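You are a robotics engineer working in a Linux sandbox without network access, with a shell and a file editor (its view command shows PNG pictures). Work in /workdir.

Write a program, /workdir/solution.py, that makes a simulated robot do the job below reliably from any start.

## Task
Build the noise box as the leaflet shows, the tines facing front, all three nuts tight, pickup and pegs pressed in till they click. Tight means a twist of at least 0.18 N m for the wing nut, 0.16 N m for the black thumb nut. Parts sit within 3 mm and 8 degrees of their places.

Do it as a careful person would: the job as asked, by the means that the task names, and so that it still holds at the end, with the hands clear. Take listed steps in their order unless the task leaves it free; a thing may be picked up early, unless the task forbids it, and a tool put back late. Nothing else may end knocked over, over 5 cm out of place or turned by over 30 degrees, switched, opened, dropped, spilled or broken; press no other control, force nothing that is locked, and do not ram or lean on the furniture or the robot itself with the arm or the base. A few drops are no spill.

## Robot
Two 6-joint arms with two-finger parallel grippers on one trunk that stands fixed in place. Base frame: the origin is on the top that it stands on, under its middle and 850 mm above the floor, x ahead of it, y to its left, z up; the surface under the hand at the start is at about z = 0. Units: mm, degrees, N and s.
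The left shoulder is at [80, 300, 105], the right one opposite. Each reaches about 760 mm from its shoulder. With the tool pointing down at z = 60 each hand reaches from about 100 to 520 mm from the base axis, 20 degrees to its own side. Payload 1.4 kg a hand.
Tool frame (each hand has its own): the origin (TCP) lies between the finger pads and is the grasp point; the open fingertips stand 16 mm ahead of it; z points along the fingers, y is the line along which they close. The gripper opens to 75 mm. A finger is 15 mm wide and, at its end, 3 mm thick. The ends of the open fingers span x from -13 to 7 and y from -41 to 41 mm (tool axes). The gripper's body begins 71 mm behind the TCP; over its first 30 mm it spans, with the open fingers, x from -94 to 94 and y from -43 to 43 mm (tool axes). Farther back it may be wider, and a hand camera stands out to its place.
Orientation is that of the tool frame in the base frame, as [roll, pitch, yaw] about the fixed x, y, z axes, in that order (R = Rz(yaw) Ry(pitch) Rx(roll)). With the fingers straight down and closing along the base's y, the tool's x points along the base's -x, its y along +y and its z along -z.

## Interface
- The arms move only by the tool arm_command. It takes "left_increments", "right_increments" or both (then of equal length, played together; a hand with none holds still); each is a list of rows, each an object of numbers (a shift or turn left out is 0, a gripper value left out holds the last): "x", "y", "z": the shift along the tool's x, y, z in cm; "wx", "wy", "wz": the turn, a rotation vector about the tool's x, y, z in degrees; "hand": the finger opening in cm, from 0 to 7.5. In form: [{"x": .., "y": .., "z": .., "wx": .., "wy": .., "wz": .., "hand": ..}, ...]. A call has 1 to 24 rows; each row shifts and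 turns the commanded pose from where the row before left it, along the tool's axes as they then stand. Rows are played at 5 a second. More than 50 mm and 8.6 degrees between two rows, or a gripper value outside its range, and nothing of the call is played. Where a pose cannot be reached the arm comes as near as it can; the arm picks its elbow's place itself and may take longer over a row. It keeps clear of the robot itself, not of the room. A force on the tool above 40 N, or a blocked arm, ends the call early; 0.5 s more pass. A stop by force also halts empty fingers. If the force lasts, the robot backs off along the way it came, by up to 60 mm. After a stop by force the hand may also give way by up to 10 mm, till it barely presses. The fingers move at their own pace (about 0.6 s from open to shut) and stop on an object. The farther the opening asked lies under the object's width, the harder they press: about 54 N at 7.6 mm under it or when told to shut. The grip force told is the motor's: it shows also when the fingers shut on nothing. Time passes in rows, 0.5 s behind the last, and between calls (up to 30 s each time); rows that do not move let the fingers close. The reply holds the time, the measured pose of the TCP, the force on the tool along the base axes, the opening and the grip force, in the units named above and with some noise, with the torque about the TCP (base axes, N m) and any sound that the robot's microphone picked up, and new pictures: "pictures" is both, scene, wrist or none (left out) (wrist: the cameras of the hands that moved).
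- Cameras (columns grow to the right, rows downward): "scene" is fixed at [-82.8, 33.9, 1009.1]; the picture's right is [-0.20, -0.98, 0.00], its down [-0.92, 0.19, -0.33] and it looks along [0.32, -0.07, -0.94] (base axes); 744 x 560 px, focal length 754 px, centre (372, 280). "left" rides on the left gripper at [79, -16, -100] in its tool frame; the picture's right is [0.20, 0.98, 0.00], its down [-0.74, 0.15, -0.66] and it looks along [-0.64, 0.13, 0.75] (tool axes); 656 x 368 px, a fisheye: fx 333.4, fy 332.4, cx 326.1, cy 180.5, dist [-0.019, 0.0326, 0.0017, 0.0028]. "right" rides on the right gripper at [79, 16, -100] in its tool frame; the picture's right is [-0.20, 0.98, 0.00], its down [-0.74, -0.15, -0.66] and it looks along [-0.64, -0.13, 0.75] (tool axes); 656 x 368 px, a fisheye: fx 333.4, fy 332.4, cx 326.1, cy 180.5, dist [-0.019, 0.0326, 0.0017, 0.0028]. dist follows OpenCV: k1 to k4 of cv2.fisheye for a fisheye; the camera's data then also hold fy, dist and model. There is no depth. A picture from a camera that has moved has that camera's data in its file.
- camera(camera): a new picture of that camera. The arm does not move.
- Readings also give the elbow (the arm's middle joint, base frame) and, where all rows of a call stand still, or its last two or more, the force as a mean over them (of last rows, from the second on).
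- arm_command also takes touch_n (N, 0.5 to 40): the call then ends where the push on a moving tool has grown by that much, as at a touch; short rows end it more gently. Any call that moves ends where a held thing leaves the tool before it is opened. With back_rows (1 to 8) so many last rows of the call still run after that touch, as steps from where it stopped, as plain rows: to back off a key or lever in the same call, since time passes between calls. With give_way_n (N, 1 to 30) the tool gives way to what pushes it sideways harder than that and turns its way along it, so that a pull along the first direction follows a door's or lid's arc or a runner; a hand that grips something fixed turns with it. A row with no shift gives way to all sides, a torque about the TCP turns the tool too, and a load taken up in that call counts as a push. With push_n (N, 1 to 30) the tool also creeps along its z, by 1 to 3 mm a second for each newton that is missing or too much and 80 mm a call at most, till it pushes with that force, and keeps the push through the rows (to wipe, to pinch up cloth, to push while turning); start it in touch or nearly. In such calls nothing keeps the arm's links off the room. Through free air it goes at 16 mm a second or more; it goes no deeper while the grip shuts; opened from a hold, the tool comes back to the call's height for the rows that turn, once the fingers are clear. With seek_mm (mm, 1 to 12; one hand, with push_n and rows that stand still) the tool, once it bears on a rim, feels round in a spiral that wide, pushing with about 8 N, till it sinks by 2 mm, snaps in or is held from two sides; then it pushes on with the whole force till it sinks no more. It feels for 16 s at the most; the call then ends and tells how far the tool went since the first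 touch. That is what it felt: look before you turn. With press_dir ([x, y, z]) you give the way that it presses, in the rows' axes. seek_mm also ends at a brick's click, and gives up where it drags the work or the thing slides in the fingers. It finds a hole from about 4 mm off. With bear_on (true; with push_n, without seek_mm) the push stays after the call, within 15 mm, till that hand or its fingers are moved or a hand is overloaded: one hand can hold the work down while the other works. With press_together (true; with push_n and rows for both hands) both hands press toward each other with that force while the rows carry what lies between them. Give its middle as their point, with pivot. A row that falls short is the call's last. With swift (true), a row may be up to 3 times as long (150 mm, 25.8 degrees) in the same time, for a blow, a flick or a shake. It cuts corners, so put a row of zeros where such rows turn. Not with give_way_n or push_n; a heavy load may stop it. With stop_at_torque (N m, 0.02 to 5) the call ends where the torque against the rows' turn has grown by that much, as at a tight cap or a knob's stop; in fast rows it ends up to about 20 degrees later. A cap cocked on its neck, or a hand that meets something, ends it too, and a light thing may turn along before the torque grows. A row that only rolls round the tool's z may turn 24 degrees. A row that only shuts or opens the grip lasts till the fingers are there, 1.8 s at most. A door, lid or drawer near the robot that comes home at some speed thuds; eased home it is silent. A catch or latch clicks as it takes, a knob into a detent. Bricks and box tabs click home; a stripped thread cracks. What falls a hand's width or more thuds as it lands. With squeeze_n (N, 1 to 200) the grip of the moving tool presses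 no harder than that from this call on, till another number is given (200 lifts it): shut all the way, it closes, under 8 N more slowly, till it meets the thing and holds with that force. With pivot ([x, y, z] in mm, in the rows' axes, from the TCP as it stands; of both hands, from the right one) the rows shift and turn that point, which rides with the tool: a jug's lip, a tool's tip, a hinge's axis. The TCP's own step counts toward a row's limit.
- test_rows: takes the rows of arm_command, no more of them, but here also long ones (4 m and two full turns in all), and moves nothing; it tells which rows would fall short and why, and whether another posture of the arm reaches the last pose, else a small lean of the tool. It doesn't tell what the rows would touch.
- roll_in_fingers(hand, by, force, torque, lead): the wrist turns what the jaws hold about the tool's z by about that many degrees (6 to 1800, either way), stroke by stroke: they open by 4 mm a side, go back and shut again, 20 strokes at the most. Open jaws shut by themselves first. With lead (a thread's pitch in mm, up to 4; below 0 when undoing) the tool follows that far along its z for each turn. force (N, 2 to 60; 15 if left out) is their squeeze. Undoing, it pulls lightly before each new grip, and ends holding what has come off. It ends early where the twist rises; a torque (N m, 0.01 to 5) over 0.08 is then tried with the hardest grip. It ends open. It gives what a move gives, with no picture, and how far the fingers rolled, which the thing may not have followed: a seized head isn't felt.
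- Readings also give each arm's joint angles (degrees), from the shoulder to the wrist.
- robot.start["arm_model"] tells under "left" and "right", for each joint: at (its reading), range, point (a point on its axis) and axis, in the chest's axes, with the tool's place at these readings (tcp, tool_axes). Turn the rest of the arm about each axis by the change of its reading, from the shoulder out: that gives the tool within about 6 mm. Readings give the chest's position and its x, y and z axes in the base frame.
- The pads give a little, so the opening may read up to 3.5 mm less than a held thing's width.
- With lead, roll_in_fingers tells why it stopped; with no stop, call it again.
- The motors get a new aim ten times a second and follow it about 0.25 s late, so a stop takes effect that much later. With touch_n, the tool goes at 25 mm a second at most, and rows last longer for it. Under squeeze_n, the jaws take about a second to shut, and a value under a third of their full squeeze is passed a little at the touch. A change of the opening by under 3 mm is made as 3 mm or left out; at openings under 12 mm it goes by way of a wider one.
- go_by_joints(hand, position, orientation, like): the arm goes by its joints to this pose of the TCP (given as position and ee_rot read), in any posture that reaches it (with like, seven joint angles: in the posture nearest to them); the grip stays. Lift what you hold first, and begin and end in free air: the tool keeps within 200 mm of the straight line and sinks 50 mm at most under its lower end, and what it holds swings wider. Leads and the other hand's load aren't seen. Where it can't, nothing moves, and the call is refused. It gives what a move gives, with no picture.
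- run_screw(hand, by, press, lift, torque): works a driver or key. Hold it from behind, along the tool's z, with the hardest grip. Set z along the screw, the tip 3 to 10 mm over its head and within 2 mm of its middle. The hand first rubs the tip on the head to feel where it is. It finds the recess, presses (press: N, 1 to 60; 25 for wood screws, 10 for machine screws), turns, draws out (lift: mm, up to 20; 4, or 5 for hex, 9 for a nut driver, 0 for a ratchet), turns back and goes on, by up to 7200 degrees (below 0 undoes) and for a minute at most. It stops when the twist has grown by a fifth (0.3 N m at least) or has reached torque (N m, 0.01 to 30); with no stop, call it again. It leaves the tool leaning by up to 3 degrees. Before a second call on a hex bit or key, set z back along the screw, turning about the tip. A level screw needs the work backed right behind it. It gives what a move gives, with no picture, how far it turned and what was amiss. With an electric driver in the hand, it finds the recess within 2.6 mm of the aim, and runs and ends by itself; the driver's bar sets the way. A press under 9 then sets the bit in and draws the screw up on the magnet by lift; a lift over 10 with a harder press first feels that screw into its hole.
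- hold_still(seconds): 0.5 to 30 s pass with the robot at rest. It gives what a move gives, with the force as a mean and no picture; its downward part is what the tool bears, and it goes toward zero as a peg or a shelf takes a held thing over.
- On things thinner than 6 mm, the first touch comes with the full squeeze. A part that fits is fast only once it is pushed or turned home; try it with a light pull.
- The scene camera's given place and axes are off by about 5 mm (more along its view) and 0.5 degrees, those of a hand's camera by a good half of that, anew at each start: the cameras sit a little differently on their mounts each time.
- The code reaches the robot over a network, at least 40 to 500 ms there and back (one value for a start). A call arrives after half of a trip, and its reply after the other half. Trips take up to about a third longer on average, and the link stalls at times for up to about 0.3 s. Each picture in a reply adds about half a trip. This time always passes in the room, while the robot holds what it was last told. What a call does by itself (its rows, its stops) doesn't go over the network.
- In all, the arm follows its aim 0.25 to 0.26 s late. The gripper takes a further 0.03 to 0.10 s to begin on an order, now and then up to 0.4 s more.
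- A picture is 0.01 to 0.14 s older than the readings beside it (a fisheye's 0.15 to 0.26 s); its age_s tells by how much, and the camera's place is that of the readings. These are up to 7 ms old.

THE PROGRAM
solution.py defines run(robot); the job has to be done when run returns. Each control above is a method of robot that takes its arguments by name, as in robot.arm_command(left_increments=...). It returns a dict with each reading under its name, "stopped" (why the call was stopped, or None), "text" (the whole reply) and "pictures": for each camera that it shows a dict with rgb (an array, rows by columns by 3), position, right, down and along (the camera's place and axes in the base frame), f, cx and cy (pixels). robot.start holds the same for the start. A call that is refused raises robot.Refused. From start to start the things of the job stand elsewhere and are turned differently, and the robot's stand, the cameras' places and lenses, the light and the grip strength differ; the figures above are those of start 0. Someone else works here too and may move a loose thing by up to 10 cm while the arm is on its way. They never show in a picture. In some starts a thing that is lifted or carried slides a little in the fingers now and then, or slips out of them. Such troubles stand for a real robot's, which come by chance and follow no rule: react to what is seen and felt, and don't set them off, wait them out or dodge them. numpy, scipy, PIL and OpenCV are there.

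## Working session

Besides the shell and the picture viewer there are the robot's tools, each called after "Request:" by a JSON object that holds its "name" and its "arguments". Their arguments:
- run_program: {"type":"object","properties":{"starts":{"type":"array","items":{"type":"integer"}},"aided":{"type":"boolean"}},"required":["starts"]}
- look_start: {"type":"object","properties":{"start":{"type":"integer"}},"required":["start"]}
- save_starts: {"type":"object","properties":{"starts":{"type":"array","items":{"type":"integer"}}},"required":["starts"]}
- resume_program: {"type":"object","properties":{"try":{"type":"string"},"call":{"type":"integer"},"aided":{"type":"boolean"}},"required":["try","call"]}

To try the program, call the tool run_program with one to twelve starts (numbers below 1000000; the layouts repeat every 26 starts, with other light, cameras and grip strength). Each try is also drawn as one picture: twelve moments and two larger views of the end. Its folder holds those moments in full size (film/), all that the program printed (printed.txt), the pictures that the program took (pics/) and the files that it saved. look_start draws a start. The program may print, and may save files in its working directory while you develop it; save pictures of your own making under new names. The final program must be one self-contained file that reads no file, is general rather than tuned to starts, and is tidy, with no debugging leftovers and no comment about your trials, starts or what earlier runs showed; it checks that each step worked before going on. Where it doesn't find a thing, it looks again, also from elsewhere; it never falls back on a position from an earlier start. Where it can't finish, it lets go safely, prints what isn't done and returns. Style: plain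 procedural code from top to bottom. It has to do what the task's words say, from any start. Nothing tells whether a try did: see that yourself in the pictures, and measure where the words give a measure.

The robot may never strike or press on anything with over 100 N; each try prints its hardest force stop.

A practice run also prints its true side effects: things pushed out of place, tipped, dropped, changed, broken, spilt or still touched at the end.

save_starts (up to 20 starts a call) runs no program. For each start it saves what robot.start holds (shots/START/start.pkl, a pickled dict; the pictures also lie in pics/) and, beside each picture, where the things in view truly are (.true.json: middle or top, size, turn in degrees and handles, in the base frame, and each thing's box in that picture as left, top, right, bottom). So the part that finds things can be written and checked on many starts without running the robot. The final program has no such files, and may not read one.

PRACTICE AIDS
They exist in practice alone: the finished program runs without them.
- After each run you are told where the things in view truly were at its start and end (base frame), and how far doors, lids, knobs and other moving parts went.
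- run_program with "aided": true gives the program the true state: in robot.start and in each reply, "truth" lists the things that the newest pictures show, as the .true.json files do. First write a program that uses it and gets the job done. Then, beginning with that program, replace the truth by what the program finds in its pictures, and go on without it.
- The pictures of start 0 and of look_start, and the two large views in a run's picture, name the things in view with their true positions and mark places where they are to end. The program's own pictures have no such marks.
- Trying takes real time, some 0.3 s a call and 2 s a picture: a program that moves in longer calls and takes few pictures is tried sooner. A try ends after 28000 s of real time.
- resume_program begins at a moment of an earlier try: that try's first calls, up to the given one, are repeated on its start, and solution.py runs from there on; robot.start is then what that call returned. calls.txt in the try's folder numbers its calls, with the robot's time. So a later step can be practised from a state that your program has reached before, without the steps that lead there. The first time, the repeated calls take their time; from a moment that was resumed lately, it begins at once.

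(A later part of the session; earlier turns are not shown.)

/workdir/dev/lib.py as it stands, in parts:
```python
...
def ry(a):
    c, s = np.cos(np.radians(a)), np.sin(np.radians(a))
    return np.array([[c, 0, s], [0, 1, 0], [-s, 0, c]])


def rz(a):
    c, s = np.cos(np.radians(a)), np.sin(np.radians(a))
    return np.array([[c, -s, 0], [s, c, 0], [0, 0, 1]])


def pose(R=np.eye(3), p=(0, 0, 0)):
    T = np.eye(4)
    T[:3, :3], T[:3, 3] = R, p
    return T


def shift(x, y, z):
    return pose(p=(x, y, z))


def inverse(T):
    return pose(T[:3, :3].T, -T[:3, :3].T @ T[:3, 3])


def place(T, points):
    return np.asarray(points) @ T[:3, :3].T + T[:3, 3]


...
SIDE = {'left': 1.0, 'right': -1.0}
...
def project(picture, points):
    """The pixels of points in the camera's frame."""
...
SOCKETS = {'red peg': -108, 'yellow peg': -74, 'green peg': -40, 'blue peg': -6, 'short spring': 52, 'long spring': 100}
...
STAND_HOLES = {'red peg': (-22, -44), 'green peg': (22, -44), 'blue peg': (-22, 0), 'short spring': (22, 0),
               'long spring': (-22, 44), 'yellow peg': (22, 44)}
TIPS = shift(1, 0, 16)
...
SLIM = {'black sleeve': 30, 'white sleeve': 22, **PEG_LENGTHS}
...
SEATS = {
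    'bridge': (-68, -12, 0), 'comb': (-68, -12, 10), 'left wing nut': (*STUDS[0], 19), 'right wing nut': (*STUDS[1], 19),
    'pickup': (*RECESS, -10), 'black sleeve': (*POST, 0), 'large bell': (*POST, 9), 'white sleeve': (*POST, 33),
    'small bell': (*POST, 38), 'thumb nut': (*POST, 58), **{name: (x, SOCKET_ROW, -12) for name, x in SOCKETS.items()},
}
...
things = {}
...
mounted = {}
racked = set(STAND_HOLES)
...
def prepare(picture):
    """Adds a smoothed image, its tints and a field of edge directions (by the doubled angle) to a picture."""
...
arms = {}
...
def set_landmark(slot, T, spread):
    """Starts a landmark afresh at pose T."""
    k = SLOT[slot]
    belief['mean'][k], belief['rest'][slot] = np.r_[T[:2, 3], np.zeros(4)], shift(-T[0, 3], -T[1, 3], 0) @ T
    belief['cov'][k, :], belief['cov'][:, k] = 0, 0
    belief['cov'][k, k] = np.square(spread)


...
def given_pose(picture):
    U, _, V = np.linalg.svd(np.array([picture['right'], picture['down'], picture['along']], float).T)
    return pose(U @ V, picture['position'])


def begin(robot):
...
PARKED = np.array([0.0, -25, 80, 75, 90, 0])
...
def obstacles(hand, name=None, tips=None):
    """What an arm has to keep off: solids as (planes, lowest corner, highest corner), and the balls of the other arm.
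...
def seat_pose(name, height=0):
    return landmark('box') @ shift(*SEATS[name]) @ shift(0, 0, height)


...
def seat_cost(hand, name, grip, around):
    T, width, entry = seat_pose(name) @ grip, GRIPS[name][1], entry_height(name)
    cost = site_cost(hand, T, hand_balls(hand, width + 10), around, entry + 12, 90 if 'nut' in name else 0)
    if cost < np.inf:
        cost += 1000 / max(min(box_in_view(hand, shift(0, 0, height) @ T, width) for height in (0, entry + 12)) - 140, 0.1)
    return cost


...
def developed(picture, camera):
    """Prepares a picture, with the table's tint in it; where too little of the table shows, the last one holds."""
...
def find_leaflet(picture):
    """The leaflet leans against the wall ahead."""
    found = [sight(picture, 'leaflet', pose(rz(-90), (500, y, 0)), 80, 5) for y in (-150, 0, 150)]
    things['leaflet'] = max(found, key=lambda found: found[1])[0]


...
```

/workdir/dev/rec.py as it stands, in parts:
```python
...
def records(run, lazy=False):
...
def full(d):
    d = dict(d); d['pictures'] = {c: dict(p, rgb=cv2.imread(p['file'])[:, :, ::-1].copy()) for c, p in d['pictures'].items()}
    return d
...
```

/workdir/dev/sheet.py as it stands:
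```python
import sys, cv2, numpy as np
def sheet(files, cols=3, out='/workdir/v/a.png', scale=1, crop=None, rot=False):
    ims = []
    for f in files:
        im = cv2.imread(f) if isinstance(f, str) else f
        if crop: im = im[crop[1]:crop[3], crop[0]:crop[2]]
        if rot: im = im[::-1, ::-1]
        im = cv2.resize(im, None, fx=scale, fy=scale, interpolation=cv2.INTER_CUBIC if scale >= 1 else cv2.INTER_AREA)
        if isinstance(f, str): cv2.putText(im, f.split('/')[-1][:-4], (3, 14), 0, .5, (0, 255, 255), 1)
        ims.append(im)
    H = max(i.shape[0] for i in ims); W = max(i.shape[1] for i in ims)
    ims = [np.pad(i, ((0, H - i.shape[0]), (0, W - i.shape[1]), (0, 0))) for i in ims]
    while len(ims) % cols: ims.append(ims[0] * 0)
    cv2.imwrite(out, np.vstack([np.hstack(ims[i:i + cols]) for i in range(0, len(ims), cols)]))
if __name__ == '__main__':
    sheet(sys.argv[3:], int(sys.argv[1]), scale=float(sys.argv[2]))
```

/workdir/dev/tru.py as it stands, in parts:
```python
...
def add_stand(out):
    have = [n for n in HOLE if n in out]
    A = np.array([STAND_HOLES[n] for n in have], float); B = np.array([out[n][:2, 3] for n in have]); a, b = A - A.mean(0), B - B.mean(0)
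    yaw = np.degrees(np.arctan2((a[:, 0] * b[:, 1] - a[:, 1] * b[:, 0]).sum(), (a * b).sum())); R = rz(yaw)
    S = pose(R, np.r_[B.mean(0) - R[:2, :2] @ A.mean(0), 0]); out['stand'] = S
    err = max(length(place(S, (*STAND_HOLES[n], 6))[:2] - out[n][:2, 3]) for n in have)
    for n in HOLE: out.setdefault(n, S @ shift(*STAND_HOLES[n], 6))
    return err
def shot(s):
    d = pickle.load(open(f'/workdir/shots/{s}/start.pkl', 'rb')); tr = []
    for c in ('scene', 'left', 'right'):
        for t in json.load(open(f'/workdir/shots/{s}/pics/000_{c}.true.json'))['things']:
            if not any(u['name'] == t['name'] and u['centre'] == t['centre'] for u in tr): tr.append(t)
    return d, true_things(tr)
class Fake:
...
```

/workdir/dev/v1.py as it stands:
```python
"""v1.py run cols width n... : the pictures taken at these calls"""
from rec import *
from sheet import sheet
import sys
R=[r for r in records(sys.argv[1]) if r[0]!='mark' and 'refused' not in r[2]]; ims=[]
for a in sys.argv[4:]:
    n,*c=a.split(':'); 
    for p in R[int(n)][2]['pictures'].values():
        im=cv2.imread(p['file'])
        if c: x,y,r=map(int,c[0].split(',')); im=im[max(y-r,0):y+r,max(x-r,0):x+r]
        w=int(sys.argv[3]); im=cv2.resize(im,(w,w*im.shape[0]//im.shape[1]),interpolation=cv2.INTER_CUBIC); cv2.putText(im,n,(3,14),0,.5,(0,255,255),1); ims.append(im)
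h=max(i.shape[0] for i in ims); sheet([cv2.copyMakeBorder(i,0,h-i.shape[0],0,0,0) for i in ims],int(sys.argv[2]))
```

View /workdir/v/a.png

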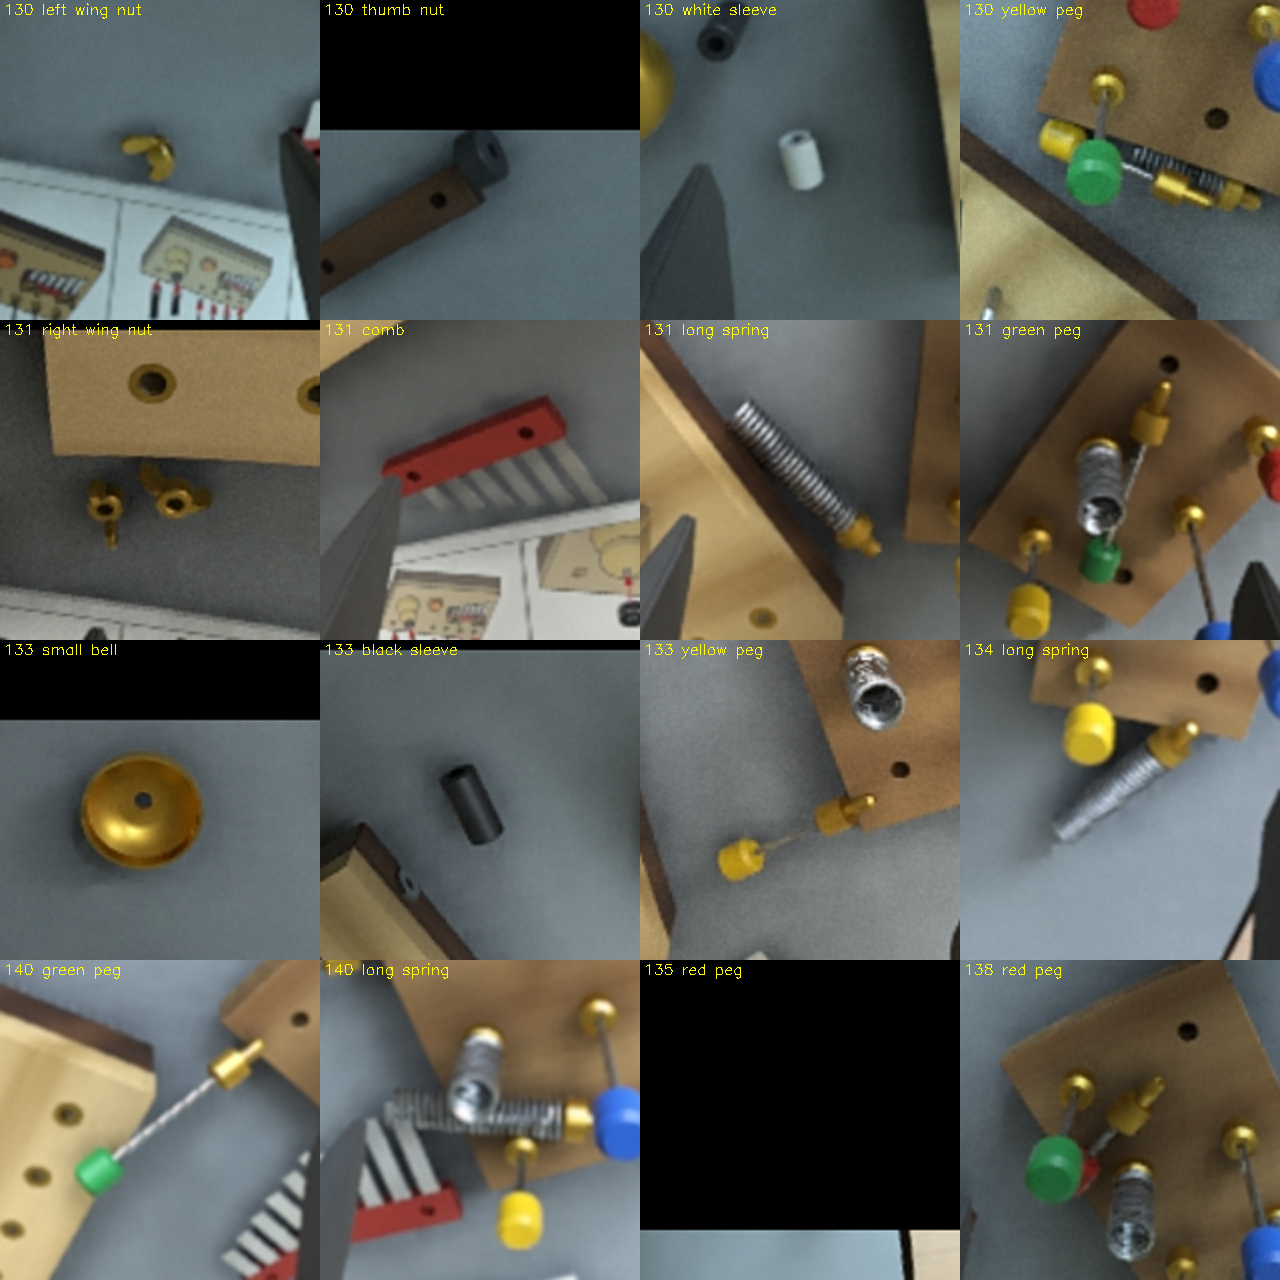

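```bash
cd /workdir/dev; cat > p2.py <<'E'
from tru import *
import time, sys
for s in map(int, sys.argv[1:]):
    d, T = shot(s); err = add_stand(T); begin(Fake(d)); things.clear(); mounted.clear(); racked.update(STAND_HOLES)
    set_landmark('box', T.pop('box'), (1,) * 6); things.update(T); find_leaflet(developed(d['pictures']['scene'], 'scene'))
    for h in SIDE: arms[h]['q'] = PARKED
    for n in SEATS:
        things.pop(n, None)
        if n in SOCKETS:
            out = []
            for tilt in (48, 56, 64, -40, -48, -56, -64):
                g = pose(ry(180 - tilt), (0, 0, SLIM[n] - 9)) @ shift(0, 0, 2) @ inverse(TIPS); best = []
                for h in SIDE:
                    around = obstacles(h, n, place(seat_pose(n) @ g, TIPS[:3, 3]))
                    best += [(seat_cost(h, n, pose(rz(a)) @ g, around), h[0], a) for a in range(0, 360, 15)]
                c, h, a = min(best); out.append(f'{tilt}:{min(c, 999):.0f}{h}')
            print(s, n[:6], ' '.join(out))
        mounted[n] = shift(*SEATS[n])
E
python3 p2.py 0 3 6 11 17 25
```

```text
0 red pe 48:14l 56:14l 64:16r -40:17r -48:14l -56:16r -64:17r
0 yellow 48:15l 56:16l 64:22l -40:14r -48:12l -56:12l -64:12l
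0 green  48:18l 56:29l 64:999r -40:14l -48:12l -56:12l -64:12l
0 blue p 48:25r 56:999l 64:999l -40:15l -48:13r -56:13r -64:13r
0 short  48:14r 56:15r 64:17r -40:16r -48:12r -56:12r -64:12r
0 long s 48:19r 56:24r 64:35r -40:18r -48:15r -56:12r -64:12r
3 red pe 48:14l 56:16l 64:17r -40:16l -48:16r -56:17r -64:17r
3 yellow 48:18l 56:20l 64:36r -40:15l -48:14l -56:12l -64:12l
3 green  48:21r 56:39r 64:999l -40:15l -48:14r -56:13l -64:13l
3 blue p 48:25r 56:79r 64:999r -40:15l -48:13r -56:13r -64:14r
3 short  48:13r 56:14r 64:15r -40:16r -48:12r -56:12r -64:12r
3 long s 48:15r 56:18r 64:30r -40:19r -48:13r -56:12r -64:12r
6 red pe 48:13l 56:14l 64:17l -40:19r -48:18l -56:19r -64:19r
6 yellow 48:18l 56:27r 64:29r -40:15l -48:16l -56:16r -64:17r
6 green  48:27l 56:344r 64:999l -40:15l -48:14l -56:13l -64:15r
6 blue p 48:30r 56:999l 64:999l -40:15l -48:14l -56:14r -64:15r
6 short  48:14r 56:16r 64:19r -40:17r -48:13r -56:12r -64:12r
6 long s 48:18r 56:26r 64:35r -40:19r -48:16r -56:13r -64:12r
11 red pe 48:14l 56:14l 64:17r -40:15r -48:14r -56:15r -64:16r
11 yellow 48:18r 56:23l 64:999r -40:14r -48:13r -56:13l -64:13r
11 green  48:20r 56:29r 64:999l -40:14r -48:13r -56:13r -64:13l
11 blue p 48:20r 56:68r 64:999l -40:15r -48:13r -56:13r -64:13r
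11 short  48:12r 56:13r 64:14r -40:15r -48:12r -56:12r -64:11r
11 long s 48:14r 56:17r 64:22r -40:20r -48:14r -56:12r -64:12r
17 red pe 48:13l 56:14l 64:15l -40:15r -48:13l -56:12l -64:13l
17 yellow 48:18l 56:22l 64:38r -40:14r -48:14r -56:12l -64:12l
17 green  48:19r 56:37r 64:999l -40:14r -48:13r -56:13l -64:13l
17 blue p 48:20r 56:60r 64:999r -40:15r -48:13r -56:13r -64:13r
17 short  48:13r 56:14r 64:15r -40:16r -48:12r -56:12r -64:11r
17 long s 48:15r 56:18r 64:28r -40:19r -48:13r -56:12r -64:12r
25 red pe 48:12l 56:13l 64:14l -40:17r -48:16r -56:17r -64:18r
25 yellow 48:14l 56:16l 64:20l -40:14r -48:13l -56:12l -64:13l
25 green  48:18l 56:30l 64:999r -40:14r -48:13r -56:13l -64:13l
25 blue p 48:29r 56:999r 64:999l -40:15l -48:13r -56:14r -64:14r
25 short  48:15r 56:16r 64:19r -40:16r -48:13r -56:12r -64:12r
25 long s 48:19r 56:31r 64:87r -40:18r -48:15r -56:13r -64:13r
```

```bash
cd /workdir/dev; python3 v1.py 029_start122 1 900 540; cat > q.py <<'E'
from tru import *
from rec import *
R=[r for r in records('029_start122') if r[0]!='mark' and 'refused' not in r[2]]
d=full(R[540][2]); c,p=list(d['pictures'].items())[0]; P=prepare(p)
px=project(p,place(inverse(given_pose(p)),np.array([264,-176,7.]))).astype(int); print(c,px)
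print(P['tints'][px[1]-40:px[1]+41:5,px[0]-40:px[0]+41:5,2].round(1))
E
python3 q.py
```

```text
right [215  49]
[[4.7 4.7 4.7 4.6 4.6 4.6 4.6 4.5 4.5 4.5 4.5 4.4 4.4 4.3 4.3 4.2 4.2]
 [4.7 4.7 4.7 4.6 4.6 4.6 4.5 4.5 4.5 4.5 4.4 4.4 4.3 4.3 4.2 4.1 4.1]
 [4.7 4.7 4.6 4.6 4.6 4.6 4.5 4.4 4.4 4.4 4.4 4.4 4.3 4.2 4.2 4.  4. ]
 [4.7 4.7 4.6 4.6 4.5 4.4 4.4 4.4 4.4 4.4 4.3 4.3 4.2 4.2 4.  4.  3.8]
 [4.7 4.6 4.6 4.5 4.4 4.3 4.3 4.2 4.2 4.2 4.2 4.2 4.1 4.1 3.9 3.8 3.8]
 [4.7 4.6 4.6 4.5 4.2 4.2 4.3 3.8 4.  4.1 4.1 4.1 4.  4.  3.8 3.7 3.8]
 [4.6 4.6 4.5 4.4 4.4 3.9 4.4 4.1 3.6 3.9 4.  4.  3.9 3.7 3.8 3.8 3.9]
 [4.6 4.6 4.5 4.3 5.  5.1 5.  4.5 3.4 3.6 3.8 3.8 3.7 3.8 3.8 3.9 4.4]
 [4.6 4.6 4.5 4.3 5.1 5.1 5.  4.5 3.2 3.5 3.7 3.5 3.8 3.8 4.  4.4 4.6]
 [4.6 4.6 4.5 4.3 5.  5.1 4.9 4.6 3.3 3.4 3.4 3.8 3.9 4.  4.4 4.6 4.9]
 [4.6 4.6 4.5 4.4 4.8 5.1 4.9 4.5 3.4 3.3 3.8 3.9 4.  4.4 4.7 4.9 4.9]
 [4.6 4.6 4.5 4.4 4.2 4.5 4.2 3.5 3.4 3.8 3.9 3.9 4.4 4.7 4.9 4.8 4.8]
 [4.7 4.6 4.5 4.4 4.3 4.2 3.9 3.5 3.7 3.8 3.9 4.3 4.7 4.8 4.9 4.9 4.8]
 [4.7 4.6 4.5 4.5 4.5 4.3 3.9 3.7 3.8 3.9 4.4 4.7 4.8 4.8 4.8 4.8 4.8]
 [4.7 4.6 4.6 4.5 4.5 4.3 3.8 3.8 3.9 4.4 4.8 4.9 4.9 4.8 4.8 4.8 4.8]
 [4.7 4.7 4.6 4.6 4.5 4.4 3.8 4.  4.5 5.  5.  5.  5.  4.9 4.9 4.8 4.8]
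 [4.8 4.8 4.7 4.6 4.5 4.3 4.  4.5 5.  5.1 5.1 5.1 5.  5.  4.9 4.9 4.9]]
```

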